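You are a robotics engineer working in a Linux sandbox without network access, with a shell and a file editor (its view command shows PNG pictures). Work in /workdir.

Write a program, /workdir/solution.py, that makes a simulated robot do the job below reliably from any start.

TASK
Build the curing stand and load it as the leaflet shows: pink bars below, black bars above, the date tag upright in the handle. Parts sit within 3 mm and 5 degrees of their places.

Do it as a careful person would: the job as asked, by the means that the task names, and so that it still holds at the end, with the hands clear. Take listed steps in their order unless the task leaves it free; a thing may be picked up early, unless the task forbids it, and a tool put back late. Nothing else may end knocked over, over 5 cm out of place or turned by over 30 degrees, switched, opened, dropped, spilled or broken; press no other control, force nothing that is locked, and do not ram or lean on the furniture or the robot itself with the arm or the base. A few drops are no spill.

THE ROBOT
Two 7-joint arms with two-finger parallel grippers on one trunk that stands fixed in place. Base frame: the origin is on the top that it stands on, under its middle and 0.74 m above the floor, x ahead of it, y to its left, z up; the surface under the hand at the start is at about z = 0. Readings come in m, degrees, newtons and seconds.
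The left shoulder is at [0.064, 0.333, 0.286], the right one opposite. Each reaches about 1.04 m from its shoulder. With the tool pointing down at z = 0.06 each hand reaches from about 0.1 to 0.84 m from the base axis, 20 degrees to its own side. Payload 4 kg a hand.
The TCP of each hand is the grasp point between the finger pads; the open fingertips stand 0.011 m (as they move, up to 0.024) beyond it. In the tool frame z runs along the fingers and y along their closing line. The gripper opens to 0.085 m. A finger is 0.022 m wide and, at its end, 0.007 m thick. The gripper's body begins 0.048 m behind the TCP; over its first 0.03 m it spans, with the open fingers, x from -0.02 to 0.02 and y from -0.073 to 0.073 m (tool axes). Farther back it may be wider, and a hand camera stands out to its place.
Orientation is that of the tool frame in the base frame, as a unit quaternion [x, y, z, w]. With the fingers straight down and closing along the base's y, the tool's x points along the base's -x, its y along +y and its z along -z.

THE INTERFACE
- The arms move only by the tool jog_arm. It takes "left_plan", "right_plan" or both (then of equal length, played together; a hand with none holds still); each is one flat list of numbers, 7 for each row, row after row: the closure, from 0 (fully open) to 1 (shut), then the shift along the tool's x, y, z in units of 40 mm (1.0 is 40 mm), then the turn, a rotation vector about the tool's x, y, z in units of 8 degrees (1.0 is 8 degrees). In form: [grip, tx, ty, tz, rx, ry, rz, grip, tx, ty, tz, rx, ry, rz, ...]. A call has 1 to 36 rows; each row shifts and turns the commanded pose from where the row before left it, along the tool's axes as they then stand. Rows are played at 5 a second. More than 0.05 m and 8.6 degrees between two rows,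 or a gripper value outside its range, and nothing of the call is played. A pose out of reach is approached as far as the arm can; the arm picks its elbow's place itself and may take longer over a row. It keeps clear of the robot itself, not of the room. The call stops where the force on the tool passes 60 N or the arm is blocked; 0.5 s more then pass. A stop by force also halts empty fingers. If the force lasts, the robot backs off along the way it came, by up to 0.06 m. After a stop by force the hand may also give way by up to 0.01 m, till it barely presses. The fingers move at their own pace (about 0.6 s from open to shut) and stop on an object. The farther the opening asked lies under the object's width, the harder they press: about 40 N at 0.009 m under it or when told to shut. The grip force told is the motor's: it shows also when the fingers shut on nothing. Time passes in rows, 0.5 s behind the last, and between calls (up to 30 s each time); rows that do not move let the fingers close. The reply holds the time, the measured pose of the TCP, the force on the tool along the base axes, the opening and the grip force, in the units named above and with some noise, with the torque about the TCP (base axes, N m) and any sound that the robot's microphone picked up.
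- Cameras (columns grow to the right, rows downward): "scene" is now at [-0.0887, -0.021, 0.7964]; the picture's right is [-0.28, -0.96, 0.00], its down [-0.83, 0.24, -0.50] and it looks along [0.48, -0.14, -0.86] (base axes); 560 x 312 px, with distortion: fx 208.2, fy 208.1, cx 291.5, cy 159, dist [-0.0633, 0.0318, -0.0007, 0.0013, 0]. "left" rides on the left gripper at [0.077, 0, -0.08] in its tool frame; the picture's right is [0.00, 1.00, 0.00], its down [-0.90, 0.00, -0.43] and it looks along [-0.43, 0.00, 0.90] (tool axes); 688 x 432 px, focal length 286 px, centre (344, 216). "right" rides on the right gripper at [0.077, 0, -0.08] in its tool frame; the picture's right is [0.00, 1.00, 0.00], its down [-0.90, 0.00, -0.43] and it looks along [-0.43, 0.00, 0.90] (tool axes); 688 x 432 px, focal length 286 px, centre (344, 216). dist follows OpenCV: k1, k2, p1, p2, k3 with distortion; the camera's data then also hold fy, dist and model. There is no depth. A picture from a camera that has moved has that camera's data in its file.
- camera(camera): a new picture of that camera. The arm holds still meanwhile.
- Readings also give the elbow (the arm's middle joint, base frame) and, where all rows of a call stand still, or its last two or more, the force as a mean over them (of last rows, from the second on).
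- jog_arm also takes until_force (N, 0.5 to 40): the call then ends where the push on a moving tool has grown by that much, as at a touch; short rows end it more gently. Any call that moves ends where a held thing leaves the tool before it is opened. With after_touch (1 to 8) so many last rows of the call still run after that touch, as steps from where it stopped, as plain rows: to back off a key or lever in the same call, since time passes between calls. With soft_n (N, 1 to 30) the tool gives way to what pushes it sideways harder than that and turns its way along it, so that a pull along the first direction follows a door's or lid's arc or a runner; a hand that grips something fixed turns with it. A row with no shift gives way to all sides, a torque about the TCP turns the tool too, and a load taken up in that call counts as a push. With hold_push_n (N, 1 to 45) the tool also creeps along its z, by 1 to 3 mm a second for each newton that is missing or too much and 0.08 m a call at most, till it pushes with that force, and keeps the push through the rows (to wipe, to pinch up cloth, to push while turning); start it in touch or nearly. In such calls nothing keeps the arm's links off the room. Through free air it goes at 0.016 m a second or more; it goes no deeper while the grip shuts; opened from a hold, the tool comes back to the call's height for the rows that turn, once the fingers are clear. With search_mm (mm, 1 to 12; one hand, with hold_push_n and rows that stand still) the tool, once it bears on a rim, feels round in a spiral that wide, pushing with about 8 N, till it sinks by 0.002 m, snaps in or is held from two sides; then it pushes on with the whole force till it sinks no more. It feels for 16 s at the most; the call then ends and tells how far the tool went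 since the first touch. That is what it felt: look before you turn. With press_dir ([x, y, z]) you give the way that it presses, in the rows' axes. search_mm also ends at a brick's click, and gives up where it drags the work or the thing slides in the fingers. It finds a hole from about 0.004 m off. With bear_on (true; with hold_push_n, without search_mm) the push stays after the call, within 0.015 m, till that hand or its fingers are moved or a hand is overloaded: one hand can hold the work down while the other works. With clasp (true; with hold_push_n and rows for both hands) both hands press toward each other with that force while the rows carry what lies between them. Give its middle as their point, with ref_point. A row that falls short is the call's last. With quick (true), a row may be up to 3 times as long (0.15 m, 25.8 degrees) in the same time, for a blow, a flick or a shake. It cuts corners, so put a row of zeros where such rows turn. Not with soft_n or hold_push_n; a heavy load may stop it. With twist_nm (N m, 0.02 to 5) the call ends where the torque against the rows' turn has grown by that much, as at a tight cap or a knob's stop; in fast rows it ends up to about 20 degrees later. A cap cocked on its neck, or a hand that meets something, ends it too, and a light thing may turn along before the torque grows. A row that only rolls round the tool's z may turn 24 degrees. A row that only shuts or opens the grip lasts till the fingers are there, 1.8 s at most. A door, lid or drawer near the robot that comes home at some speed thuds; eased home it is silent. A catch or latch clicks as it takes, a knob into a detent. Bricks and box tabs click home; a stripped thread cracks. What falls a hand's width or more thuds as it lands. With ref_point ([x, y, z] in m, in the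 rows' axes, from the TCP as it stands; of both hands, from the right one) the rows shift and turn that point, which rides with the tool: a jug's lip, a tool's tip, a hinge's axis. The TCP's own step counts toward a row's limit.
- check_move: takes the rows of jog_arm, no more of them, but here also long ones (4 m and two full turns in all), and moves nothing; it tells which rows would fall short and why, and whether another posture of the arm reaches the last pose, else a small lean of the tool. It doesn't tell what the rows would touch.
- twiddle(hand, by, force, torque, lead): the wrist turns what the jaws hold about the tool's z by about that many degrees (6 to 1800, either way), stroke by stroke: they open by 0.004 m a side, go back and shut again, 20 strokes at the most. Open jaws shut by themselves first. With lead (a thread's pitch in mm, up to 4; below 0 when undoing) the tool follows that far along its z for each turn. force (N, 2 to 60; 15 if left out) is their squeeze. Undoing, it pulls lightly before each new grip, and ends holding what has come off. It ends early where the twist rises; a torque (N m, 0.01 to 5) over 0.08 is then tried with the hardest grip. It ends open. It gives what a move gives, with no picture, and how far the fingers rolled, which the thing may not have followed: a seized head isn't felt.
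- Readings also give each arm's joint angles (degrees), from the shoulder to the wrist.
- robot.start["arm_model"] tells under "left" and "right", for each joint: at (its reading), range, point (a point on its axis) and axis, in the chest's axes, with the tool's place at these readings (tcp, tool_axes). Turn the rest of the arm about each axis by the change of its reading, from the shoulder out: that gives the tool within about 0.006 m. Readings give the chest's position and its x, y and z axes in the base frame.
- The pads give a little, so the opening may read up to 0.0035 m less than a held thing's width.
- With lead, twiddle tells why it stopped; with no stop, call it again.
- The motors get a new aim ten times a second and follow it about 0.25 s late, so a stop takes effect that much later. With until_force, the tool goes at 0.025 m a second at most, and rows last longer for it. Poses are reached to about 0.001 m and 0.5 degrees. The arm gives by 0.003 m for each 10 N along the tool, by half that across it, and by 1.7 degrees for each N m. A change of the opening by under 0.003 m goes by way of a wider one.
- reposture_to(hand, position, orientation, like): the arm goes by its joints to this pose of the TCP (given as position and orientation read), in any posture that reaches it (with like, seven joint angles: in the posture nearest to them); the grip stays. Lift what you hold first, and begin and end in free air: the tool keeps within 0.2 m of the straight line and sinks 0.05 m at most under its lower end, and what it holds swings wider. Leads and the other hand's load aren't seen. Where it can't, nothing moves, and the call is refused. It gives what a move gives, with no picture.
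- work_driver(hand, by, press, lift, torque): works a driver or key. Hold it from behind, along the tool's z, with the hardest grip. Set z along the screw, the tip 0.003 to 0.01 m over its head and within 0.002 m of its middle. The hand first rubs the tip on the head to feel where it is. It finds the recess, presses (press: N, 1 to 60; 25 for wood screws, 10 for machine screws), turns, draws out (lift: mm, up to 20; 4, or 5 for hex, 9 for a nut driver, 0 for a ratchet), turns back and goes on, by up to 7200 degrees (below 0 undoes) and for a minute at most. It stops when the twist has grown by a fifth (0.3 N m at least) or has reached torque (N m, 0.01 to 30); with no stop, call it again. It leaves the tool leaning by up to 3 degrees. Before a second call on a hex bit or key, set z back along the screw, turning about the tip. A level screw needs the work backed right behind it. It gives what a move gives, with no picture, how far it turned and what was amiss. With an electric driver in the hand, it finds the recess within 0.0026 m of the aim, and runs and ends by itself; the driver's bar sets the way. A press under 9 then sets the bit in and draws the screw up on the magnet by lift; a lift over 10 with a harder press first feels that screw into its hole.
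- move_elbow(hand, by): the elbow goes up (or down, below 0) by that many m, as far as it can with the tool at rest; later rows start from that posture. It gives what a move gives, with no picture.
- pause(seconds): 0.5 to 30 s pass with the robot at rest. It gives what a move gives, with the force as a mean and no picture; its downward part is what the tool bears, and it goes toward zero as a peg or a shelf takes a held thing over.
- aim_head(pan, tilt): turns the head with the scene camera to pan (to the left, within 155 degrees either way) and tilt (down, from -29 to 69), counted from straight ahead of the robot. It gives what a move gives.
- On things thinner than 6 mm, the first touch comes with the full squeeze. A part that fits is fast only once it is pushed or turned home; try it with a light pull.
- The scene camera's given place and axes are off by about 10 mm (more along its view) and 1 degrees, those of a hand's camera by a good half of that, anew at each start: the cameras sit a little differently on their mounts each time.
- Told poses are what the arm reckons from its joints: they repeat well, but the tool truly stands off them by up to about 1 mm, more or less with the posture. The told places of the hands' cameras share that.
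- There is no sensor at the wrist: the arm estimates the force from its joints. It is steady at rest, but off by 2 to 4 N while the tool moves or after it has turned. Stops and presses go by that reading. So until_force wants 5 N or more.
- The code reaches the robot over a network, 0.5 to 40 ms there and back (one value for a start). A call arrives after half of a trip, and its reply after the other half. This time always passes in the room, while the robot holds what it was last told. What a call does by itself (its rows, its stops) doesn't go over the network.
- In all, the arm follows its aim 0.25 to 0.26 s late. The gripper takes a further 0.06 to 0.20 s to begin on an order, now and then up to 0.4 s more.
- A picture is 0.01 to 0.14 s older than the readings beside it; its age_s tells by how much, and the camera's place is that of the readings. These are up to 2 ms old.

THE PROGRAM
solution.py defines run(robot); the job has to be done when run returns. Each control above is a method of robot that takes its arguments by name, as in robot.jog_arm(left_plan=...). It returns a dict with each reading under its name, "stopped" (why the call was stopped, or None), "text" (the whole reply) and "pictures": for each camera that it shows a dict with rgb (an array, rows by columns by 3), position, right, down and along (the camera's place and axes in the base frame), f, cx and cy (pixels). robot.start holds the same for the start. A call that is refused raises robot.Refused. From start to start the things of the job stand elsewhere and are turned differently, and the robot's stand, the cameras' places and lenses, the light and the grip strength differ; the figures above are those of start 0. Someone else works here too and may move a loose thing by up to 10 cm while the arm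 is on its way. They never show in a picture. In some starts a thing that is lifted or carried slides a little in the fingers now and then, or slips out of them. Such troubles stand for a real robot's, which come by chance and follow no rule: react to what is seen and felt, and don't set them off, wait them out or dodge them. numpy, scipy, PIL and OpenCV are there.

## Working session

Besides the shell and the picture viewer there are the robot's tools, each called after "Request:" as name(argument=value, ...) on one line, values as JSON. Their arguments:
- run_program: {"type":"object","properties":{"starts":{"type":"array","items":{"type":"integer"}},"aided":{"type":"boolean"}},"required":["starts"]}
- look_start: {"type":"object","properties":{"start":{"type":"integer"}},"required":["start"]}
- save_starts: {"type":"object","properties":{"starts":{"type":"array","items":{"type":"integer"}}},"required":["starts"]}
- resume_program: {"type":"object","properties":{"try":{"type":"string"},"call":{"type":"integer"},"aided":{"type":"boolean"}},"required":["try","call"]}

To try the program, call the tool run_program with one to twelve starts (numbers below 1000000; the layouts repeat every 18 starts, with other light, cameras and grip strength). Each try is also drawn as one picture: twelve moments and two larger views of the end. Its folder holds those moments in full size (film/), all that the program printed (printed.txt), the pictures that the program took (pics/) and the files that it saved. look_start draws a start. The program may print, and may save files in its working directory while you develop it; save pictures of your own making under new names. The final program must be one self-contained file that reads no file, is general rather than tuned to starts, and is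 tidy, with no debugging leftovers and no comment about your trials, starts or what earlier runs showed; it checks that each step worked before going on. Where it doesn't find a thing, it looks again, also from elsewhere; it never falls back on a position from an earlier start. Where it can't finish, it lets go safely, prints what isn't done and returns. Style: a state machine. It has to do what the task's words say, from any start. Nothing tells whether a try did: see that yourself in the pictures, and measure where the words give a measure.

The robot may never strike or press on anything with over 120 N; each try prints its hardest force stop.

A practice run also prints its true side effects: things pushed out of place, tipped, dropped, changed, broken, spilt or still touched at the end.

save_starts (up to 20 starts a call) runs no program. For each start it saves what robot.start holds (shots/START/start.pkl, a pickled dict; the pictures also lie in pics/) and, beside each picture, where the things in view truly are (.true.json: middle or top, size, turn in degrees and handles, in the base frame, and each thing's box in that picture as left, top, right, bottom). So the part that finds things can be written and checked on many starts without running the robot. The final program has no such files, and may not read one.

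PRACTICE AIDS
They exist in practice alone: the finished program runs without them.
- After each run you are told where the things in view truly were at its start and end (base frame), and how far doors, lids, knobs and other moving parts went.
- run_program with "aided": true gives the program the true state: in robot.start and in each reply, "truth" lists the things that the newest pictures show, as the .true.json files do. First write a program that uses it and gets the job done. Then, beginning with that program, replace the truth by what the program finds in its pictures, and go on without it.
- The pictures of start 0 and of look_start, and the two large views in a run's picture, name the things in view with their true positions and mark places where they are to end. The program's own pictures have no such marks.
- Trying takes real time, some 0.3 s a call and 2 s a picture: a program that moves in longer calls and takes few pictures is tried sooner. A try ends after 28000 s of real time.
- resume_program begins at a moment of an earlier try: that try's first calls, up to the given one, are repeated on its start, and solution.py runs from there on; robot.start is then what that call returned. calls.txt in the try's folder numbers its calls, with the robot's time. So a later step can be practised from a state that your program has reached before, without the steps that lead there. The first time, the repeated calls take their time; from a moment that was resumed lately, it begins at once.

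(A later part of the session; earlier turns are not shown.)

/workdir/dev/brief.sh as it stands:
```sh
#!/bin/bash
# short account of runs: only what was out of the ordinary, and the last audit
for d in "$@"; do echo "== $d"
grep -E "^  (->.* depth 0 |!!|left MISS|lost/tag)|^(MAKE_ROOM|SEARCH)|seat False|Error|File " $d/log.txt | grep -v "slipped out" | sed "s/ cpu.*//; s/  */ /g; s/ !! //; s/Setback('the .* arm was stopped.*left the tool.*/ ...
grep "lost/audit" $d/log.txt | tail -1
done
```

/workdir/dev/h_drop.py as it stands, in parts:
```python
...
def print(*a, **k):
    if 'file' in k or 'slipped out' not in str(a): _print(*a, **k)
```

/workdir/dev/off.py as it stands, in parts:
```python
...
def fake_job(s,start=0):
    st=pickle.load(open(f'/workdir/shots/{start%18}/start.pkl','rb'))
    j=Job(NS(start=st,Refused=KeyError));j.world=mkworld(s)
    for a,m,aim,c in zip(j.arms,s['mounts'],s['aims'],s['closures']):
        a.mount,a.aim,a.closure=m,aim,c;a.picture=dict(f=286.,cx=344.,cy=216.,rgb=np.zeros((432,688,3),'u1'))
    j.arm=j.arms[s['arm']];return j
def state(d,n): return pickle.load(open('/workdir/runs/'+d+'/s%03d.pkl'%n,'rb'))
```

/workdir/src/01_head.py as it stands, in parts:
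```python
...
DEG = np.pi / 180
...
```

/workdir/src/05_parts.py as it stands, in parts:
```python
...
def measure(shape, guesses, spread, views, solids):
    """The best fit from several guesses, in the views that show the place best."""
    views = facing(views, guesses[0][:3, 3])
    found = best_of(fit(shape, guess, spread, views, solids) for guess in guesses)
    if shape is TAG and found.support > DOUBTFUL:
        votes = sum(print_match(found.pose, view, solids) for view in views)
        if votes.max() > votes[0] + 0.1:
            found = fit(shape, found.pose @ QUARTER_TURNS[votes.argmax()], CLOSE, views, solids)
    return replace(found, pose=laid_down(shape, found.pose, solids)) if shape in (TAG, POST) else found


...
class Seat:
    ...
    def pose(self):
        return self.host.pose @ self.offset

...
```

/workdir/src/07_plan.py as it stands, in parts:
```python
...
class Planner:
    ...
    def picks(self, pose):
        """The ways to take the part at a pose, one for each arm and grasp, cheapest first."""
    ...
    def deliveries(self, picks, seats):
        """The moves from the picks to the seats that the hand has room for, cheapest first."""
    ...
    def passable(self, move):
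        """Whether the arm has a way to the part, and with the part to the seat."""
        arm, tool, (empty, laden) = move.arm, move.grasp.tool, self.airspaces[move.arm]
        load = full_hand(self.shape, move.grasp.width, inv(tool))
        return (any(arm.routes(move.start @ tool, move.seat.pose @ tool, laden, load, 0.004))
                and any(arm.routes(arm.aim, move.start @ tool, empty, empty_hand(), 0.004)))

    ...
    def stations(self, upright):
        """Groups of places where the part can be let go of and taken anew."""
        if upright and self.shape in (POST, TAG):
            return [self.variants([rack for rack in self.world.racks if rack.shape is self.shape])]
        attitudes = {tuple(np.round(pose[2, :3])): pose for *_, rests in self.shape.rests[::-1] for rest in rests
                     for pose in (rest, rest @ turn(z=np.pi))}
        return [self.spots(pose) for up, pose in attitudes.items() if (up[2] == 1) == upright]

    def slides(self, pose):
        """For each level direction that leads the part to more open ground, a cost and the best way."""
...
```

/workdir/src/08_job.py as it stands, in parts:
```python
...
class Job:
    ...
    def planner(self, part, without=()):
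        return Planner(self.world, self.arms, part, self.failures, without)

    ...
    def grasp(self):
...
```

```bash
cd /workdir && sed -i 's/if votes.max() > votes\[0\] + 0.1:/if votes.max() > votes[0] + 0.2:/' src/05_parts.py && cat src/02_hand.py src/07_plan.py
```

```text
# ------------------------------------------------------------------------------- the hand

FULL_OPENING = 0.085
TOOL_DOWN = turn(x=np.pi)
CAMERA_TILT = 25.5 * DEG
CAMERA_MOUNT = shift(0.077, 0, -0.08) @ turn(y=-CAMERA_TILT) @ turn(z=np.pi / 2)


def tip_reach(opening):
    """How far the fingertips stand beyond the TCP; they swing forward as they close."""
    return np.sqrt(0.0575 ** 2 - (opening / 2 - 0.0057) ** 2) - 0.033


def finger_solids(opening):
    """Pads, knuckles and links of both fingers in the tool frame, eight corners each."""
    tip, inner = tip_reach(opening), opening / 2
    sections = (
        (0.011, (inner, inner + 0.007, tip), (inner, inner + 0.007, tip - 0.006)),
        (0.011, (inner, inner + 0.012, tip - 0.006), (inner, inner + 0.013, tip - 0.038)),
        (0.014, (inner, inner + 0.014, tip - 0.038), (inner, inner + 0.031, tip - 0.047)),
        (0.014, (inner, inner + 0.031, tip - 0.047), (0.008, 0.069, -0.078)),
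        (0.020, (inner, inner + 0.014, tip - 0.043), (0.007, 0.022, -0.082)),
    )
    return [np.array([(x, side * ends[k], ends[2]) for x in (-half, half) for k in (0, 1)
                      for ends in (near, far)])
            for side in (1, -1) for half, near, far in sections]


@lru_cache(maxsize=None)
def hand_points(opening):
    """Points on the fingers, the body, the camera and the wrist, in the tool frame."""
    points = [skin(solid, 0.006 if k % 5 < 3 else 0.011) for k, solid in enumerate(finger_solids(opening))]
    body = (((-0.020, -0.070, -0.096), (0.020, 0.070, -0.078)), ((-0.020, -0.024, -0.080), (0.020, 0.024, -0.049)),
            ((-0.058, -0.024, -0.122), (-0.030, 0.024, -0.081)), ((0.058, -0.020, -0.118), (0.098, 0.020, -0.080)),
            ((0.030, -0.050, -0.170), (0.088, 0.050, -0.124)))
    points += [skin(box(*ends), 0.013) for ends in body]
    angle, depth = grid(span(0, 2 * np.pi, 0.3), span(0.095, 0.35, 0.015)).T
    radius = np.interp(depth, (0.13, 0.16, 0.25, 0.28), (0.04, 0.047, 0.047, 0.07))
    points.append(np.c_[radius * np.cos(angle), radius * np.sin(angle), -depth])
    return np.vstack(points)


def empty_hand():
    """Points on a hand that may open and shut on its way."""
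    shut = hand_points(0.012)
    return np.vstack([hand_points(FULL_OPENING), shut[shut[:, 2] > -0.02]])


def full_hand(shape, width, held):
    """Points on a hand and on the part that it holds at a pose in the tool frame."""
    return np.vstack([hand_points(width), place(held, shape.points)])


def hand_in_place(tools, opening):
    """The hand's points for tool poses; all but the pads are lowered a little, for safety."""
    points = hand_points(opening)
    return place(tools, points) - 0.004 * (points[:, 2:] < -0.02) * UP


# ------------------------------------------------------------------------------- planning

@dataclass(eq=False)
class Move:
    """One arm takes a part at `start` with a grasp and puts it into a seat."""
    cost: float
    part: Part
    arm: Arm
    grasp: Grasp
    start: np.ndarray
    seat: Seat = None


@dataclass(eq=False)
class Drag:
    """One arm sets its shut fingertips on a part or behind it, at the pose `tool`, and moves along `way`."""
    cost: float
    arm: Arm
    on_top: bool
    tool: np.ndarray
    way: np.ndarray


def press(yaw, lean, bearing):
    """The shut hand, leaning toward a bearing, with the low part of its fingertips on the origin."""
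    tool = turn(z=bearing) @ turn(y=lean) @ turn(z=yaw - bearing) @ TOOL_DOWN
    tips = place(tool, grid((-0.011, 0.011), (-0.007, 0.007), [tip_reach(0)]))
    x, y, _ = np.average(tips, 0, np.exp(-tips[:, 2] / 0.004))
    return Grasp(shift(-x, -y, -tips[:, 2].min()) @ tool, 0.0, lean, 1.5 * lean)


PRESSES = [press(yaw, lean, bearing) for yaw in np.arange(12) * np.pi / 6 for lean in DEG * np.array([0, 12, 25, 42])
           for bearing in np.arange(12 if lean else 1) * np.pi / 6]


def cheapest_first(moves):
    return sorted(filter(None, moves), key=lambda move: move.cost)


def tight_opening(grasp):
    return round(min(grasp.width + 0.008, FULL_OPENING), 4)


def way_out(tools):
    """The steepest direction in which open fingers can leave a part without brushing it."""
    closing = tools[..., :3, 1]
    return unit(UP - closing[..., 2:] * closing)


def awkwardness(arm, tools, grasp, relief, doubt=1.0):
    """For each tool pose, a cost for little room and strained joints; infinite if it won't do."""
    slack = np.minimum(arm.slack(tools), arm.slack(shift(z=0.08) @ tools))
    costs = np.where((slack > 0) & (tools[:, 2, 2] < 0.02), 1.5 * np.exp(-np.abs(slack) / (5 * DEG)), np.inf)
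    fine = np.isfinite(costs)
    if fine.any():
        tools, opening = tools[fine], tight_opening(grasp)
        room = relief.room(hand_in_place(tools, opening))
        room *= relief.clear(place(tools, skin(finger_solids(grasp.width)[0], 0.02)), 0, 0.0005)
        room *= relief.clear(arm.forearm_points(tools), 0.05)
        costs[fine] += np.where(room > 0, doubt * np.interp(room, relief.MARGINS, (4, 1.4, 0.6, 0.2, 0)), np.inf)
        costs[fine] += 7 * np.maximum(norm(tools[:, :2, 3] - arm.shoulder[:2], axis=1) - 0.52, 0)
        costs[fine] += 0.25 * arm.stiffness(shift(z=0.1) @ tools)
    return costs


class Planner:
    """Chooses arm, grasp and seat for one part, by way of a spot to regrasp it if need be."""

    def __init__(self, world, arms, part, failures, without=()):
        self.world, self.arms, self.part, self.shape, self.failures = world, arms, part, part.shape, failures
        self.solids = world.solids([part, *without])
        self.reliefs = {arm: Relief(self.solids + arm.partner_solids()) for arm in arms}
        self.airspaces = {arm: (arm.airspace(world), arm.airspace(world, part)) for arm in arms}

    def squared(self, pose):
        """The pose, but for a lying post rolled so that its y axis is level."""
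        if self.shape is not POST or abs(pose[2, 2]) > 0.95:
            return pose
        level = unit(np.cross(UP, pose[:3, 2]))
        return make_pose(np.c_[np.cross(level, pose[:3, 2]), level, pose[:3, 2]], pose[:3, 3])

    def picks(self, pose):
        """The ways to take the part at a pose, one for each arm and grasp, cheapest first."""
        pose = self.squared(pose)
        starts, moves = pose @ np.array(self.shape.symmetries), []
        burden = 40 * overlap(place(shift(z=0.02) @ pose, self.shape.points), self.solids)
        flat = np.ptp(place(pose, self.shape.points)[:, 2]) < 0.015
        for arm, grasp in product(self.arms, [grasp for grasp in self.shape.grasps if flat or not grasp.groping]):
            tools = starts @ grasp.tool
            tilts = np.abs(tools[:, 2, 1])
            costs = np.where(tilts < 0.8, awkwardness(arm, tools, grasp, self.reliefs[arm]) + 10 * tilts ** 2, np.inf)
            for _ in range(2 if tilts[costs.argmin()] > 0.1 else 0):
                tools[:, :3, 3] += 0.025 * way_out(tools)
                costs[np.isinf(awkwardness(arm, tools, grasp, self.reliefs[arm]))] = np.inf
            if np.isfinite(costs.min()):
                cost = costs.min() + burden + grasp.cost + 1.5 * self.failures[self.part, arm, grasp]
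                moves.append(Move(cost, self.part, arm, grasp, starts[costs.argmin()]))
        return cheapest_first(moves)

    def deliveries(self, picks, seats):
        """The moves from the picks to the seats that the hand has room for, cheapest first."""
        goals, moves = np.reshape([shift(z=seat.leeway) @ seat.pose for seat in seats], (-1, 4, 4)), []
        for pick in picks if seats else ():
            tools, relief = goals @ pick.grasp.tool, self.reliefs[pick.arm]
            costs = pick.cost + awkwardness(pick.arm, tools, pick.grasp, relief, 0.15 if seats[0].depth else 1.0)
            if not seats[0].depth:
                costs += 4 * self.world.brink(goals[:, :3, 3]) + 2 * norm(goals[:, :3, 3] - pick.start[:3, 3], axis=1)
            moves += [replace(pick, cost=cost, seat=seat) for cost, seat in zip(costs, seats) if np.isfinite(cost)]
        return cheapest_first(moves)

    def passable(self, move):
        """Whether the arm has a way to the part, and with the part to the seat."""
        arm, tool, (empty, laden) = move.arm, move.grasp.tool, self.airspaces[move.arm]
        load = full_hand(self.shape, move.grasp.width, inv(tool))
        return (any(arm.routes(move.start @ tool, move.seat.pose @ tool, laden, load, 0.004))
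                and any(arm.routes(arm.aim, move.start @ tool, empty, empty_hand(), 0.004)))

    def first_passable(self, moves):
        return next(filter(self.passable, moves[:40]), None)

    def blindness(self, move):
        """The share of the part that other things hide from the camera just before it goes in."""
        raised = shift(z=move.seat.depth + 0.008) @ move.seat.pose
        eye = (raised @ move.grasp.tool @ CAMERA_MOUNT)[:3, 3]
        return hidden(eye, place(raised, self.shape.points[::5]), self.solids).mean()

    def variants(self, seats):
        """The seats that nothing lies on, in every way round that keeps the part's top up."""
        relief = Relief(self.solids)
        return [Seat(seat.shape, seat.host, seat.offset @ symmetry, seat.depth) for seat in seats
                if relief.clear(place(shift(z=seat.depth + 0.003) @ seat.pose, self.shape.points), 0)
                for symmetry in self.shape.symmetries if symmetry[2, 2] > 0]

    def spots(self, rest):
        """Seats on open, even ground, for the part in one of its resting poses."""
        world, relief = self.world, Relief(self.solids)
        places = np.array([shift(x, y) for x, y in grid(span(-0.32, 0.08, 0.02), span(-0.52, 0.52, 0.02))])
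        poses = places[:, None] @ np.array([turn(z=k * np.pi / 6) @ rest for k in range(12)])
        outlines = place(poses, skin(self.shape.solids[0], 0.03))
        off_edge = (np.abs(outlines[..., :2] - BOARD_MIDDLE) - BOARD_HALF).max(-1)
        poses[..., 2, 3] += BOARD_TOP * (off_edge[..., 0] < 0)
        room = relief.distance(place(world.site, outlines), BOARD_TOP + 0.002).min(-1)
        usable = (np.abs(off_edge).min(-1) > 0.008) & (np.ptp(np.sign(off_edge), axis=-1) == 0) & (room > 0.012)
        points = place(world.site, places[:, :3, 3])
        reach = np.min([np.abs(norm(points[:, :2] - arm.shoulder[:2], axis=1) - 0.42) for arm in self.arms], 0)
        merit = np.where(usable, np.minimum(room, 0.07), -0.03).mean(1) - 0.25 * reach - 0.05 * world.brink(points)
        merit[~usable.any(1) | (points[:, 0] < 0.13)] = -np.inf
        seats = []
        while len(seats) < 120 and np.isfinite(merit.max()):
            best = merit.argmax()
            merit[norm(points - points[best], axis=1) < 0.09] = -np.inf
            seats += [Seat(self.shape, world.lower, inv(world.lower.pose) @ world.site @ pose, 0.0)
                      for pose in poses[best, usable[best]]]
        return seats

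    def plan(self, pose, seats, stages=0):
        """The first move on the way to one of the seats, with so many regrasps; or None."""
        picks = self.picks(pose)
        if stages == 0:
            moves = self.deliveries([pick for pick in picks if pick.grasp.lean < self.shape.steepest][:24], seats)
            return self.first_passable(cheapest_first(
                replace(move, cost=move.cost + 3 * self.blindness(move)) for move in moves[:60]))
        moves = cheapest_first(move for stations in self.stations(upright=stages == 1)
                               for move in self.deliveries(picks, stations))
        tried, plans = Counter(), []
        for move in moves:
            attitude = tuple(np.round(move.seat.pose[:3, :3], 1).ravel())
            if len(plans) < 4 and tried[attitude] < 2 and not tried[move.seat] and not tried[attitude, move.arm, move.grasp]:
                tried[attitude, move.arm, move.grasp] += 1
                if self.passable(move):
                    tried.update([attitude, move.seat])
                    onward = next(filter(None, (self.plan(move.seat.pose, seats, more) for more in range(stages))), None)
                    plans += [replace(move, cost=move.cost + onward.cost)] if onward else []
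        return cheapest_first(plans)[0] if plans else None

    def toward_seat(self, stages):
        return self.plan(self.part.pose, self.variants(self.world.next_seats()), stages)

    def aside(self, picks, poses, distance):
        """The cheapest move that sets the part down at a distance from some poses; or None."""
        for seats in self.stations(upright=True) + self.stations(upright=False):
            seats = [seat for seat in seats if all(gap(seat.pose, pose)[0] > distance for pose in poses)]
            move = self.first_passable(self.deliveries(picks, seats))
            if move:
                return move
        return None

    def stations(self, upright):
        """Groups of places where the part can be let go of and taken anew."""
        if upright and self.shape in (POST, TAG):
            return [self.variants([rack for rack in self.world.racks if rack.shape is self.shape])]
        attitudes = {tuple(np.round(pose[2, :3])): pose for *_, rests in self.shape.rests[::-1] for rest in rests
                     for pose in (rest, rest @ turn(z=np.pi))}
        return [self.spots(pose) for up, pose in attitudes.items() if (up[2] == 1) == upright]

    def slides(self, pose):
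        """For each level direction that leads the part to more open ground, a cost and the best way."""
        relief, core, slides = Relief(self.solids), place(pose, self.shape.core), []
        x, y = pose[:2, np.argmax(np.ptp(self.shape.solids[0], axis=0) * norm(pose[:2, :3], axis=0))]
        sunk = max((relief.height(core) - core[:, 2]).max(), 0.002) + 0.002

        def confinement(way):
            ground = relief.height(core + way)
            room = relief.distance(place(pose, self.shape.points) + way, ground.max() + 0.004).min()
            return 70 * max(0.035 - room, 0) + 60 * min(np.ptp(ground), 0.01) + 3 * self.world.peril(core + way).mean()

        present = confinement(np.zeros(3))
        for yaw in np.r_[heading(self.world.site) + np.arange(12) * np.pi / 6, np.arctan2(y, x) + np.arange(4) * np.pi / 2]:
            ways = span(0, 0.4, 0.01)[:, None] * turn(z=yaw)[:3, 0]
            ways = ways[np.minimum.accumulate(relief.clear(core + ways[:, None], 0, -sunk))][3::2]
            costs = np.array([confinement(way) for way in ways])
            costs = np.where(costs < present - 0.5, costs + 6 * norm(ways, axis=1), np.inf)
            slides += [(costs.min(), ways[costs.argmin()])] if np.isfinite(costs).any() else []
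        return slides

    def touches(self, pose):
        """Where the fingertips can bear to move the part: whether on top, a point, and the slides from there."""
        corners, slides = self.shape.solids[0], self.slides(pose)
        middle = place(pose, corners).mean(0)
        surface = place(pose, np.vstack([skin(solid, 0.003) for solid in self.shape.solids]))
        offsets = grid(*[(0, 0.3 * size, -0.3 * size) if size > 0.04 else (0,) for size in np.ptp(corners, axis=0)])
        for offset in offsets @ pose[:3, :3].T:
            x, y, _ = middle + offset
            top = surface[norm(surface[:, :2] - (x, y), axis=1) < 0.008, 2].max()
            yield True, (x, y, top), [(cost + 25 * offset @ unit(way), way) for cost, way in slides]
        for cost, way in slides:
            in_line = surface[np.abs((surface - middle) @ np.cross(unit(way), UP)) < 0.012]
            x, y, _ = middle + unit(way) * (((in_line - middle) @ unit(way)).min() - 0.02)
            yield False, (x, y, min(in_line[:, 2].max() - 0.006, in_line[:, 2].min() + 0.018)), [(cost, way + 0.015 * unit(way))]

    def drag(self):
        """The cheapest way to shift the part out into the open, or as far toward it as a hand can; or None."""
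        pose, drags = self.squared(self.part.pose), []
        poses, leans = np.array([hand.tool for hand in PRESSES]), np.array([hand.cost for hand in PRESSES])
        itself = Relief(carry(pose, self.shape.solids))
        futile = [old for start, old in self.world.dragged if gap(start, pose)[0] < 0.012]
        for arm, (on_top, point, slides) in product(self.arms, self.touches(pose)):
            tools, relief = shift(*point) @ poses, self.reliefs[arm]
            firsts = (1.5 + 3 * leans if on_top else leans) + awkwardness(arm, tools, PRESSES[0], relief, 0.3)
            firsts[~itself.clear(place(tools, hand_points(0.0)), 0, -0.003)] = np.inf
            for cost, way in slides:
                cost += 3 * sum(old.on_top == on_top and old.way @ way > 0 for old in futile)
                going = np.argsort(firsts)[:min(np.isfinite(firsts).sum(), 50)]
                for share in span(0, 1, 0.015 / norm(way))[1:]:
                    going = going[np.isfinite(awkwardness(arm, shift(*share * way) @ tools[going], PRESSES[0], relief))]
                    if len(going) and share * norm(way) > 0.025:
                        drags.append(Drag(cost + firsts[going[0]] + 12 * (1 - share) * norm(way), arm, on_top, tools[going[0]], share * way))
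        return next((drag for drag in cheapest_first(drags)[:40]
                     if any(drag.arm.routes(drag.arm.aim, drag.tool, self.airspaces[drag.arm][0], empty_hand(), 0.004))), None)
```

```bash
cd /workdir && cat src/06_arm.py; cat dev/t_drag.py dev/b2.sh dev/mkres.sh dev/log.py dev/h_drop.py
```

```text
# ------------------------------------------------------------------------------- the arms

PARKING = 60 * DEG
# Room to leave under a hand that travels, and on top of that for a part that may slide in the fingers.
HEADROOM, SLIDE_ROOM = 0.016, 0.030
# How far a route may be pulled toward the shoulder, and whether midway (1) or nearer to its end.
DETOURS = (*product((0.0, 0.06, -0.06, 0.12, -0.12, 0.2), [1]), *product((0.06, 0.12, 0.2), [2.2]))


class Relief:
    """A height map of everything that a hand has to stay out of."""

    CELL, LOW, SHAPE = 0.002, np.array([-0.3, -1.0]), (650, 1000)
    MARGINS = (0.002, 0.004, 0.006, 0.010, 0.016)

    def __init__(self, solids, headroom=HEADROOM):
        self.headroom, self.grown = headroom, {0: np.zeros(self.SHAPE, np.float32)}
        for corners in solids:
            self.add(corners)

    def add(self, corners):
        """Raise the map to the top of a box, which may be tilted or sheared."""
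        cells = np.round((corners[:, :2] - self.LOW) / self.CELL).astype(np.int32)
        low, high = np.clip([cells.min(0), cells.max(0) + 1], 0, np.subtract(self.SHAPE, 1)).astype(np.int32)
        window = self.grown[0][low[0]:high[0] + 1, low[1]:high[1] + 1]
        top = cv2.fillConvexPoly(np.zeros_like(window), cv2.convexHull((cells - low)[:, ::-1].copy()), float(corners[:, 2].max()))
        for normal in unit(inv(corners[(4, 2, 1), :] - corners[0]).T):
            if 0.1 < abs(normal[2]) < 0.999:
                normal, (x, y) = normal * np.sign(normal[2]), np.ogrid[low[0]:high[0] + 1, low[1]:high[1] + 1]
                reach = (corners @ normal).max() + 0.0005 - self.LOW @ normal[:2]
                top = np.minimum(top, (reach - self.CELL * (normal[0] * x + normal[1] * y)) / normal[2])
        window[:] = np.maximum(window, top)

    def height(self, points, margin=0.0):
        """The greatest height within `margin` of each point."""
        cells = round(margin / self.CELL)
        if cells not in self.grown:
            squares, cross = int(0.42 * cells + 0.2), cv2.getStructuringElement(cv2.MORPH_CROSS, (3, 3))
            self.grown[cells] = cv2.dilate(cv2.dilate(self.grown[0], np.ones((2 * squares + 1,) * 2)), cross,
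                                           iterations=cells - squares)
        return View.read(self.grown[cells], ((points[..., :2] - self.LOW) / self.CELL)[..., ::-1])

    def distance(self, points, level):
        """How far each point is from the nearest thing that stands higher than `level`."""
        cells = cv2.distanceTransform((self.grown[0] < level).astype(np.uint8), cv2.DIST_L2, 5)
        return self.CELL * View.read(cells, ((points[..., :2] - self.LOW) / self.CELL)[..., ::-1])

    def clear(self, points, margin, above=0.001):
        return (points[..., 2] - self.height(points, margin)).min(-1) >= above

    def rise(self, points, margin):
        """How far each set of points has to go up to travel safely."""
        return np.maximum((self.height(points, margin) - points[..., 2]).max(-1) + self.headroom, 0.0)

    def room(self, points):
        """The widest of the margins that each set of points keeps."""
        room, keeps = np.zeros(len(points)), np.ones(len(points), bool)
        for margin in self.MARGINS:
            keeps[keeps] = self.clear(points[keeps], margin)
            room[keeps] = margin
        return room


class Arm:
    """One arm with its gripper and camera."""

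    def __init__(self, robot, side, readings):
        self.robot, self.side, self.readings = robot, side, readings
        self.outward = 1 if side == "left" else -1
        model = robot.start["arm_model"][side]
        base, shoulder, _, elbow, _, wrist, _ = np.array(model["point"]) + readings["chest position"]
        self.shoulder = np.r_[base[:2], shoulder[2]]
        tcp = np.add(model["tcp"], readings["chest position"])
        self.links = norm(elbow - shoulder), norm(wrist - elbow), norm(tcp - wrist)
        self.aim = self.tool()
        self.closure = 0.0
        self.mount, self.picture = CAMERA_MOUNT, None

    def sense(self, name):
        return np.array(self.readings[f"{self.side}_{name}"], float)

    def tool(self):
        return make_pose(Rotation.from_quat(self.sense("orientation")).as_matrix(), self.sense("position"))

    def width(self):
        return float(self.sense("grip_width"))

    def look(self):
        picture = self.picture = self.robot.camera(camera=self.side)["pictures"][self.side]
        tool = make_pose((camera_pose(picture) @ inv(CAMERA_MOUNT))[:3, :3], self.sense("position"))
        return View(picture, tool @ self.mount, tool, self.width())

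    # kinematics, with the elbow up

    def posture(self, tools):
        """Joint angles for tool poses, each counted about its link's forward axis."""
        upper, fore, hand = self.links
        wrist = tools[..., :3, 3] - hand * tools[..., :3, 2] - self.shoulder
        azimuth = np.arctan2(wrist[..., 1], wrist[..., 0])
        bend = np.arccos(np.clip(((wrist ** 2).sum(-1) - upper ** 2 - fore ** 2) / (2 * upper * fore), -1, 1))
        lean = (np.arctan2(norm(wrist[..., :2], axis=-1), wrist[..., 2])
                - np.arctan2(fore * np.sin(bend), upper + fore * np.cos(bend)))
        forearm = Rotation.from_euler("ZY", np.stack([azimuth, lean + bend], -1)).as_matrix()
        rest = np.swapaxes(forearm, -1, -2) @ tools[..., :3, :3] @ np.diag([-1.0, -1.0, 1.0])
        return np.stack([azimuth, lean, 0 * lean, bend, np.arctan2(rest[..., 1, 2], rest[..., 0, 2]),
                         np.arccos(np.clip(rest[..., 2, 2], -1, 1)),
                         np.arctan2(rest[..., 2, 1], -rest[..., 2, 0])], -1)

    def slack(self, tools):
        """How far the joints stay from where they get into trouble; below 0 is out of reach."""
        azimuth, lean, _, bend, swing, pitch, roll = np.moveaxis(self.posture(tools), -1, 0) / DEG
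        return DEG * np.min([125 - np.abs(azimuth), 95 - lean, bend - 18, 143.5 - bend, 125 - np.abs(swing),
                             pitch - 14, 114 - pitch, 150 - np.abs(roll)], 0)

    def stiffness(self, tools):
        """Above 0 where the upper arm stands so upright that the elbow may wander off sideways."""
        return np.maximum(1 - self.posture(tools)[..., 1] / (12 * DEG), 0)

    def leaned(self, tool):
        """A camera station, swung outward about the ground under it till the upper arm leans forward."""
        ground = shift(*tool[:2, 3])
        axis = np.cross(UP, unit((tool[:3, 3] - self.shoulder) * (1, 1, 0)))
        tools = np.array([ground @ turn(*angle * axis) @ inv(ground) @ tool for angle in span(0, 24 * DEG, 3 * DEG)])
        return tools[np.argmin(self.stiffness(tools) + 10 * (self.slack(tools) < 0))]

    def forearm_points(self, tools):
        """Points along the underside of the forearm."""
        azimuth, lean = np.moveaxis(self.posture(tools)[..., :2], -1, 0)
        elbow = self.shoulder + self.links[0] * np.stack(
            [np.sin(lean) * np.cos(azimuth), np.sin(lean) * np.sin(azimuth), np.cos(lean)], -1)
        wrist = tools[..., :3, 3] - self.links[2] * tools[..., :3, 2]
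        return wrist[..., None, :] + np.linspace(0, 1, 12)[:, None] * (elbow - wrist)[..., None, :] - 0.06 * UP

    def polar(self, tool):
        """A tool pose as azimuth, radius and height about the shoulder, tilt and roll."""
        x, y = tool[:2, 3] - self.shoulder[:2]
        azimuth = np.arctan2(y, x)
        local = turn(z=-azimuth) @ tool
        axis = np.cross(-UP, local[:3, 2])
        tilt = unit(axis) * np.arctan2(norm(axis), -local[2, 2])
        return np.array([azimuth, np.hypot(x, y), tool[2, 3], *tilt[:2], heading(turn(*-tilt) @ local)])

    def from_polar(self, azimuth, radius, height, tilt_x, tilt_y, roll):
        return (shift(*self.shoulder[:2]) @ turn(z=azimuth) @ shift(radius, 0, height)
                @ turn(tilt_x, tilt_y) @ turn(z=roll) @ TOOL_DOWN)

    def sweep(self, start, goal, pull, skew):
        """Close tool poses on an arc about the shoulder, pulled in most where `skew` puts its middle."""
        first, last, shares = self.polar(start), self.polar(goal), np.linspace(0, 1, 200)
        knots = first + shares[:, None] * (last - first)
        knots[:, 1] -= pull * np.sin(np.pi * shares ** skew) * min(1.0, 2 * abs(last[0] - first[0]))
        steps = np.abs(np.diff(knots, axis=0))
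        marks = np.r_[0, np.cumsum(np.maximum(np.hypot(steps[:, 0] * knots[1:, 1], steps[:, 1]) / 0.02,
                                              (steps[:, 0] + norm(steps[:, 3:], axis=1)) / (5 * DEG)) + 1e-9)]
        chosen = np.searchsorted(marks, np.linspace(0, marks[-1], int(marks[-1]) + 2))
        return np.array([self.from_polar(*knot) for knot in knots[chosen]])

    def routes(self, start, goal, relief, points, margin):
        """Ways from above the start to above the goal, low and round tall things: a cost and tool poses."""
        least_slack = min(self.slack(start), 0) - 2 * DEG
        for pull, skew in DETOURS:
            tools = self.sweep(start, goal, pull, skew)
            ramps = 0.02 * np.maximum(np.abs(np.subtract.outer(range(len(tools)), range(len(tools)))) - 1, 0)
            needs = (tools[:, 2, 3] + relief.rise(place(tools, points), margin) - ramps).max(1)
            heights = np.minimum(np.maximum.accumulate(needs), np.maximum.accumulate(needs[::-1])[::-1])
            for extra in (0.0, 0.05, 0.1):
                tools[:, 2, 3] = heights + extra
                if (heights.max() + extra < 0.5 and self.slack(tools).min() > least_slack
                        and relief.clear(self.forearm_points(tools), 0.05).all()):
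                    yield heights.mean() + extra + 0.3 * abs(pull) + 0.2 * self.stiffness(tools).mean(), tools
                    break

    # motion

    def rows(self, legs, stride=0.04):
        """Rows of jog_arm along lists of poses, none longer than `stride`, with a halt after each."""
        rows, previous = [], self.aim
        for leg in legs:
            knots = [previous, *leg]
            costs = [max(np.divide(gap(a, b), (stride, 8 * DEG))) + 1e-9 for a, b in zip(knots, knots[1:])]
            marks = np.r_[0, np.cumsum(costs)]
            for mark in np.linspace(0, marks[-1], int(marks[-1]) + 2)[1:] if marks[-1] > 1e-4 else ():
                k = min(np.searchsorted(marks, mark), len(costs)) - 1
                pose = nudge(knots[k], min((mark - marks[k]) / costs[k], 1.0) * step_between(knots[k], knots[k + 1]))
                step = step_between(np.eye(4), inv(previous) @ pose)
                rows.append([self.closure, *step[:3] / 0.04, *step[3:] / (8 * DEG)])
                previous = pose
            rows += self.still(1)
        return rows

    def jog(self, rows, **options):
        """Play rows; returns why they were stopped, or None."""
        for first in range(0, len(rows), 36):
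            batch = rows[first:first + 36]
            reply = self.robot.jog_arm(**{f"{self.side}_plan": [float(v) for v in np.ravel(batch)]}, **options)
            self.readings.update(reply)
            if reply["stopped"]:
                self.aim = self.tool()
                return reply["stopped"]
            for row in np.array(batch):
                self.aim = self.aim @ shift(*0.04 * row[1:4]) @ turn(*8 * DEG * row[4:])
        return None

    def still(self, count=2):
        return [[self.closure, 0, 0, 0, 0, 0, 0]] * count

    def follow(self, *legs, stride=0.04):
        """Move along lists of poses through free air and make sure of having arrived."""
        goal = legs[-1][-1]
        for _ in range(3):
            stopped = self.jog(self.rows(legs, stride) + self.still(1))
            if stopped:
                raise Setback(f"the {self.side} arm was stopped: {stopped}")
            distance, angle = gap(self.tool(), goal)
            if distance < 0.003 and angle < 1.2 * DEG:
                return
            self.aim, legs = self.tool(), [[goal]]
        raise Setback(f"the {self.side} arm fell short by {1000 * distance:.0f} mm, {angle / DEG:.0f} degrees")

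    def lower(self, goal, stride, force, halts=(), slant=UP):
        """Go down a slant to a goal until the tool is pushed back; returns why it stopped, or None.

        At the halts, heights over the goal, the tool's offset from its aim is read and made up for.
        The arm ignores steps under a millimetre, so that trim goes with the next step down.
        """
        offsets = [step_between(self.aim, self.tool())]
        for height in (*halts, 0.0):
            end = nudge(shift(z=height) @ goal, -np.mean(offsets[-3:], 0))
            first = shift(*slant / slant[2] * max(self.aim[2, 3] - 0.002 - end[2, 3], 0.0)) @ end
            stopped = self.jog(self.rows([[first, end]], stride), until_force=force)
            if stopped:
                return stopped
            offsets.append(step_between(self.aim, self.tool()))
        return None

    def rub(self, way, push):
        """Press down and slide along a level way, step by step, until the tool sinks or is held back."""
        start = self.tool()
        for share in span(0, 1, 0.015 / norm(way))[1:]:
            self.aim = self.tool()
            goal = shift(*share * way[:2], self.aim[2, 3] - start[2, 3]) @ start
            stopped = self.jog(self.rows([[goal]], 0.004), hold_push_n=push, press_dir=(-self.aim[2, :3]).tolist())
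            if stopped or start[2, 3] - self.tool()[2, 3] > 0.007 or norm(self.sense("wrist_force")[:2]) > 2.5 * push:
                break
        self.aim = self.tool()

    def set_opening(self, opening):
        self.closure = float(np.clip(1 - opening / FULL_OPENING, 0, 1))
        self.jog(self.still(3))

    def reposture(self, tool):
        """Go to a tool pose by the joints, and end with the elbow up."""
        like = self.posture(tool) / DEG * np.array([-1, 1, 1, 1, 1, 1, 1])
        like[::2] *= self.outward
        self.readings.update(self.robot.reposture_to(
            hand=self.side, position=tool[:3, 3].tolist(),
            orientation=Rotation.from_matrix(tool[:3, :3]).as_quat().tolist(), like=like.tolist()))
        self.aim = self.tool()

    def raise_elbow(self):
        """Undo the sideways drift of the elbow that comes with turning the hand."""
        _, lean, swivel = self.sense("joint angles")[:3]
        if abs(swivel) > 35 and lean > 12:
            self.readings.update(self.robot.move_elbow(hand=self.side, by=0.2))

    def tangled(self):
        """Whether the elbow has wandered so far that the arm no longer moves as planned."""
        _, lean, swivel = self.sense("joint angles")[:3]
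        return lean < 0 or abs(swivel) > 60

    def withdraw(self):
        """Draw the hand back, high over the table, to where the arm can change its posture."""
        raised = self.aim = self.tool()
        raised = shift(z=max(0.33 - raised[2, 3], 0.0)) @ raised
        nearer = shift(x=min(0.42 - raised[0, 3], 0.0)) @ raised
        self.jog(self.rows([[raised, nearer, make_pose(raised[:3, :3], (0.38, 0.36 * self.outward, 0.38))]]))
        if self.tool()[2, 3] < 0.3:
            raise Setback(f"the {self.side} hand does not come up")

    def home(self):
        return self.from_polar(PARKING * self.outward, 0.42, 0.33, 0, 0, 0)

    def partner_solids(self):
        """The space that the other arm takes up at home."""
        return carry(shift(self.shoulder[0], -self.shoulder[1]) @ turn(z=-PARKING * self.outward),
                     np.array([box((-0.06, -0.06, 0), (0.4, 0.06, 1.0)), box((0.33, -0.09, 0), (0.53, 0.09, 1.0))]))

    def airspace(self, world, carried=None):
        """What the hand travels above; a blanket covers parts that may have been moved."""
        slide = 0.0 if carried is None else SLIDE_ROOM
        blanket = box((TABLE_X[0], TABLE_Y[0], 0), (TABLE_X[1], TABLE_Y[1], (0.15 if world.lost() else 0.095) - slide))
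        return Relief([*world.solids([carried]), *self.partner_solids(), place(world.site, blanket)], HEADROOM + slide)


from off import *
import re
cases=[a.split(':') for a in sys.argv[1:]]
for d,n in cases:
    n=int(n);j=fake_job(state(d,n),int(d.split('start')[1]));w=j.world;j.searches=12;t0=time.time()
    for p in w.due():
        if abs(p.pose[2,2]-1)>0.05 and not (p.shape is POST and abs(p.pose[2,2])>0.95) or p.shape is TAG: j.failures[p]=1
        else: continue
        q=inv(w.site)@p.pose
        print(d,n,p.shape.name,'site',np.round(1000*q[:3,3]),'up',np.round(q[2,:3],2),'z',np.round(q[:3,2],2))
    st=j.choose()
    if st is State.MAKE_ROOM: st=j.make_room()
    if st is State.APPROACH: m=j.move;print('   move',m.part.shape.name,m.arm.side,'%.1f lean %.0f'%(m.cost,m.grasp.lean/DEG),np.round(1000*m.seat.pose[:3,3]),end=' ')
    if st is State.DRAG: m=j.pull;print('   drag',j.part.shape.name,m.arm.side,m.on_top,'%.1f'%m.cost,np.round(1000*(inv(w.site)@m.tool)[:3,3]),'z',m.tool[:3,2],'x',m.tool[:3,0],np.round(1000*m.way),end=' ')
    print(st.name,'%.0fs'%(time.time()-t0))
#!/bin/bash
/workdir/dev/brief.sh "$@" | sed 's/ | suspect [a-z ]* #[0-9]* None//g; s/ | suspect [a-z ]* #[0-9]* \[[^]]*\] | found/ | F/g; s/Setback(.the fingers did not get hold of the/NOHOLD/; s/ cost [0-9.]* lean/ L/; s/ width / w/; s/ depth 0//; s/\(\[[-0-9. ]*\)\]/\1]/; s/\([0-9][0-9]\)\.[0-9]*/\1/g; s/ up \[/ u[/g' | cut -c1-230 | grep -v '^$'
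#!/bin/bash
# usage: [HOOK=h_x] mkres.sh RUN:CALL ...; one build that restores whichever saved state matches the resumed time
cd /workdir
T=""
for c in "$@"; do r=${c%:*}; n=${c#*:}; t=$(awk -v n=$n '$1==n{print $2}' runs/$r/calls.txt); T="$T($t,'$r',$n),"; done
cat > dev/resume.py <<EOT

def run(robot):
    _JOB[0] = job = Job(_Robot(robot))
    _, d, n = min([$T], key=lambda c: abs(c[0] - robot.start['t'])); L('RESUMED', d, n, robot.start['t'])
    s = pickle.load(open('/workdir/runs/%s/s%03d.pkl' % (d, n), 'rb')); _N[0] = n
    w = job.world = World(s['site']); w.lower.pose = s['lower']
    for p, (pose, lost, seat) in zip(w.parts, s['parts']): p.pose, p.lost, p.seat = pose, lost, None if seat is None else w.seats[seat]
    for a, m, aim, c in zip(job.arms, s['mounts'], s['aims'], s['closures']):
        a.mount, a.aim, a.closure = m, aim, c
        a.picture = dict(f=286., cx=344., cy=216., rgb=np.zeros((432, 688, 3), 'u1'))
    job.arm = job.arms[s['arm']]; job.surveyed = True
    try: (globals().get('scenario') or (lambda j: j.run(State.CHOOSE)))(job)
    except Exception:
        L(traceback.format_exc()); raise
EOT
dev/build.sh log resume $HOOK


# ---- dev logging
import pickle, time, traceback, os
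np.set_printoptions(precision=2, suppress=True, linewidth=200)
_LOG = open('log.txt', 'w'); _N = [0, 0]; _JOB = [None]
def L(*a):
    print(*a, file=_LOG, flush=True)
def _mm(step): return np.r_[1000 * step[:3], step[3:] / DEG]
class _Robot:
    def __init__(s, r): s._r = r; s.start = r.start; s.Refused = r.Refused
    def __getattr__(s, n):
        f = getattr(s._r, n)
        def g(**k):
            r = f(**k); _N[0] += 1
            sd = 'left' if 'left_plan' in k or k.get('hand') == 'left' else 'right'
            if n == 'camera' and r.get('truth'): pickle.dump(r['truth'], open('t%03d.pkl' % _N[0], 'wb'))
            if n != 'camera':
                o = {a: b for a, b in k.items() if not a.endswith('plan') and a not in ('position', 'orientation', 'like', 'hand')}
                L('   #%d %.0fs %s %s rows=%d %s p=%s F=%s w=%.1f g=%.0f J=%s%s' % (_N[0], r['t'], n, sd[0], len(k.get(sd + '_plan', [])) // 7, o or '', 1000 * np.array(r[sd + '_position']), np.round(r[sd + '_wrist_force']), 1000 * r[sd + '_grip_width'], r[sd + '_grip_force'], np.round(r[sd + '_joint angles']).astype(int), ' STOP ' + str(r['stopped'])[:100] if r['stopped'] else ''))
                known = ('stopped in', 'right joints allow', 'left joints allow', 't:', 'left_', 'right_', 'chest', 'head ', 'pictures')
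                extra = [l for l in r['text'].splitlines() if not l.startswith(known)]
                if extra: L('      text', extra)
            return r
        return g
def _snap(job):
    w = job.world
    if w is None: return None
    return dict(site=w.site, lower=w.lower.pose, parts=[(p.pose, p.lost, w.seats.index(p.seat) if p.seat else None) for p in w.parts],
                part=w.parts.index(job.part) if job.part in w.parts else None, held=job.held, mounts=[a.mount for a in job.arms],
                aims=[a.aim for a in job.arms], closures=[a.closure for a in job.arms], arm=job.arms.index(job.arm) if job.arm else None)
_look = Arm.look
def _lk(self):
    v = _look(self); _N[1] += 1
    pic = {k: x for k, x in v.picture.items() if k != 'rgb'}
    pickle.dump((self.side, pic, v.pose, v.tool, v.opening, _snap(_JOB[0])), open('v%03d.pkl' % _N[0], 'wb'))
    v.num = _N[0]; L('   #%d look' % _N[0], self.side)
    return v
Arm.look = _lk
_fit = fit
def fit(shape, guess, spread, views, solids=(), axes=np.eye(3), **k):
    f = _fit(shape, guess, spread, views, solids, axes, **k)
    if len(views) == 1 and not k.get('scales'):
        st = step_between(guess, f.pose); st = np.r_[st[:3] @ axes, st[3:] @ axes]
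        L('      fit' + ('0' if k else ''), shape.name, 's=%.2f n=%d' % (f.support, f.count), 'd', _mm(st), 'sig', _mm(f.sigma), 'at', 1000 * f.pose[:3, 3])
    return f
def _wrap(name):
    f = getattr(Job, name)
    def g(self):
        t0 = time.process_time(); L('%s (#%d)' % (name.upper(), _N[0]))
        pickle.dump(_snap(self), open('s%03d.pkl' % _N[0], 'wb')) if name == 'choose' else None
        try: r = f(self)
        except Exception as e:
            L('  !!', repr(e)); raise
        if name in ('choose', 'make_room') and r is State.APPROACH:
            m = self.move; L('  ->', self.part.shape.name, self.world.parts.index(self.part), m.arm.side, 'cost %.1f lean %.0f width %.0f depth %.0f' % (m.cost, m.grasp.lean / DEG, 1000 * m.grasp.width, 1000 * m.seat.depth), 'from', 1000 * m.start[:3, 3], 'to', 1000 * m.seat.pose[:3, 3], 'cpu %.1f' % (time.process_time() - t0))
        if name == 'make_room' and r is State.DRAG:
            m = self.pull; L('  !! drag', self.part.shape.name, m.arm.side, 'top' if m.on_top else 'behind', 'cost %.1f' % m.cost, 'at', np.round(1000 * m.tool[:3, 3]), 'z', m.tool[:3, 2], 'by', np.round(1000 * m.way), 'cpu %.1f' % (time.process_time() - t0))
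        if name in ('survey', 'search', 'inspect', 'examine'):
            L('  lost', [p.shape.name for p in self.world.lost()], 'cpu %.1f' % (time.process_time() - t0))
        if name == 'check' and self.move.seat.depth: L('  seat', bool(self.part.seat), 'lost', self.part.lost)
        if name == 'inspect' and self.world.parts[1].seat: L('  lost/tag top %.1f' % (1000 * (inv(self.world.seats[-1].pose) @ self.world.parts[1].pose @ shift(z=TAG_HALF[2]))[1, 3]))
        if name == 'insert' and r is not State.RELEASE: L('  left MISS')
        if name == 'inspect': L('  lost/audit', ' '.join('%s%s%.1f/%.1f' % (p.shape.name[:2], '' if p.seat else '!', *np.divide(min(q.miss(p.pose) for q in self.world.seats if q.shape is p.shape), (0.001, DEG))) for p in self.world.uncovered(self.world.known()) if p.seat or norm((p.pose - self.world.site)[:2, 3]) < 0.16))
        if name == 'check' and self.world.lost(): L('  lost', [p.shape.name for p in self.world.lost()])
        return r
    setattr(Job, name, g)
for _s in State:
    if _s is not State.DONE: _wrap(_s.name.lower())
def run(robot):
    _JOB[0] = job = Job(_Robot(robot))
    try: job.run()
    except Exception:
        L(traceback.format_exc()); raise
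_jog = Arm.jog
def _jg(self, rows, **o):
    before = self.aim
    r = _jog(self, rows, **o)
    if r is None and o: L('      err', _mm(step_between(self.aim, self.tool())))
    return r
Arm.jog = _jg
_holds = Seat.holds
def _hd(self, pose, **k):
    j = _JOB[0]
    if j and j.held is not None and j.move and self is j.move.seat:
        L('  left', _mm(step_between(self.pose, pose)), 'tool dz %.1f' % (1000 * (j.arm.tool()[2, 3] - j.goal[2, 3])))
    return _holds(self, pose, **k)
Seat.holds = _hd
_mh = Job.measure_held
def _mhl(self, view):
    before = self.held; r = _mh(self, view); st = step_between(before, self.held)
    if norm(st[:3]) > 0.003 or norm(st[3:]) > 3 * DEG or not r: L('  !! held', self.part.shape.name, r, '#%d' % _N[0], np.round(_mm(st), 1))
    return r
Job.measure_held = _mhl
_sus = World.suspect
def _susl(self, shape, views):
    p = _sus(self, shape, views); L('  !! suspect', shape.name, '#%d' % _N[0], None if p is None else np.round(1000 * p[:3, 3])); return p
World.suspect = _susl
_rec = World.recognise
def _recl(self, shape, found):
    if _JOB[0].surveyed: L('  !! found', shape.name, '%.2f' % found.support, np.round(1000 * found.pose[:3, 3]), 'up', np.round(found.pose[2, :3], 2))
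    _rec(self, shape, found)
World.recognise = _recl

# ---- dev: let go of parts on the way
import json
_R = [None]; _DROPS = Counter(); _TRUTH = [None]
_ODDS = {'pink bar': (0.3, 1), 'post': (0.35, 1), 'upper deck': (0.35, 1), 'black bar': (0.35, 1), 'date tag': (0.7, 1)}
_carry = Job.carry
def _dropping(self):
    if _R[0] is None: _R[0] = np.random.default_rng(int(1e6 * abs(self.world.site[0, 3])) % 100000)
    rng = _R[0]; odds, most = _ODDS[self.part.shape.name]
    _DROPS[self.part] += 1
    seat = self.move.seat
    if _DROPS[self.part] <= most and rng.random() < odds:
        legs = self.way(shift(z=seat.depth + 0.025) @ seat.pose @ inv(self.held))
        if legs:
            rows = [list(r) for r in self.arm.rows(legs)]
            k = int(rng.integers(2, max(len(rows) - 3, 3))); rows = rows[:k + 3]
            self.arm.closure = float(np.clip(1 - (self.move.grasp.width + 0.012) / FULL_OPENING, 0, 1))
            for r in rows[k:]: r[0] = self.arm.closure
            self.arm.jog(rows + self.arm.still(2))
            L('  !! DROP', self.part.shape.name, 'at', np.round(1000 * self.arm.tool()[:3, 3]), '#%d' % _N[0])
            self.mind_grip()
    return _carry(self)
Job.carry = _dropping
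_print = print
def print(*a, **k):
    if 'file' in k or 'slipped out' not in str(a): _print(*a, **k)
```

```bash
cd /workdir && dev/b2.sh runs/038_start20 | tail -32; ls runs/038_start20/ | grep '^s' | tail -12 | tr '\n' ' '; cd dev; python t_drag.py 038_start20:657
```

```text
== runs/038_start20
 -> pink bar 9 left L 45 w75 from [345 550 13] to [522 550 41 ]
DROP upper deck at [263 66 206] #273 | S#275 | found upper deck 0.83 [239 62 22] u[-0.01 0 1 ]
DROP date tag at [278 -23 156] #426 | S#428 | F date tag 0.72 [264 -96 32] u[0.01 0 -1 ]
 -> date tag 1 left L 135 w50 from [263 -95 31] to [422 550 2 ]
held date tag True #478 [-2.4 0 2.3 -0 1.2 0 ]
 seat False lost False
held date tag True #511 [1.2 0.1 -4.3 -0 -2.3 0 ] |  left MISS |  left MISS |  left MISS |  left MISS |  left MISS |  left MISS |  left MISS
Setback('the date tag does not go into its place') |  left MISS |  left MISS |  left MISS |  left MISS |  left MISS |  left MISS |  left MISS
Setback('the date tag does not go into its place')
SLIP | S#644 | F date tag 0.73 [172 -89 22] u[-0.01 0 -1 ]
MAKE_ROOM (#657)
  lost/audit bl0.5/0.5 bl1.2/0.3 bl0.6/0.9 bl1.0/0.2
s335.pkl s360.pkl s385.pkl s414.pkl s428.pkl s440.pkl s461.pkl s463.pkl s498.pkl s644.pkl s657.pkl solution.py 038_start20 657 date tag site [-270. -159.   22.] up [-0.01  0.   -1.  ] z [-0.    0.01 -1.  ]
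CHOOSE 3s
```

```bash
cd /workdir/dev && cat > t_x.py <<'E'
from off import *
j=fake_job(state('038_start20',657),20);w=j.world;p=w.parts[1]
print(p.pose)
pl=j.planner(p)
pk=pl.picks(p.pose)
for m in pk: print(m.arm.side,'%.1f lean %.0f w%.0f'%(m.cost,m.grasp.lean/DEG,m.grasp.width*1e3),(m.start@m.grasp.tool)[:3,2])
for up in (True,False):
    for st in pl.stations(up):
        d=pl.deliveries(pk,st);print(up,len(st),st[0].pose[2,:3] if st else None,len(d),[bool(pl.passable(m)) for m in d[:5]])
print(pl.slides(p.pose))
E
python t_x.py
```

```text
[[ 0.   -1.   -0.    0.17]
 [-1.   -0.    0.01 -0.09]
 [-0.01  0.   -1.    0.02]
 [ 0.    0.    0.    1.  ]]
left 2.2 lean 150 w50 [-0.5   0.01 -0.86]
right 2.2 lean 150 w50 [-0.5   0.01 -0.86]
left 2.2 lean 180 w50 [-0.    0.01 -1.  ]
left 2.2 lean 180 w50 [-0.    0.01 -1.  ]
left 2.6 lean 150 w50 [-0.5   0.01 -0.86]
True 2 [-0.  0.  1.] 0 []
False 120 [0. 1. 0.] 0 []
False 120 [ 0. -1.  0.] 0 []
[]
```

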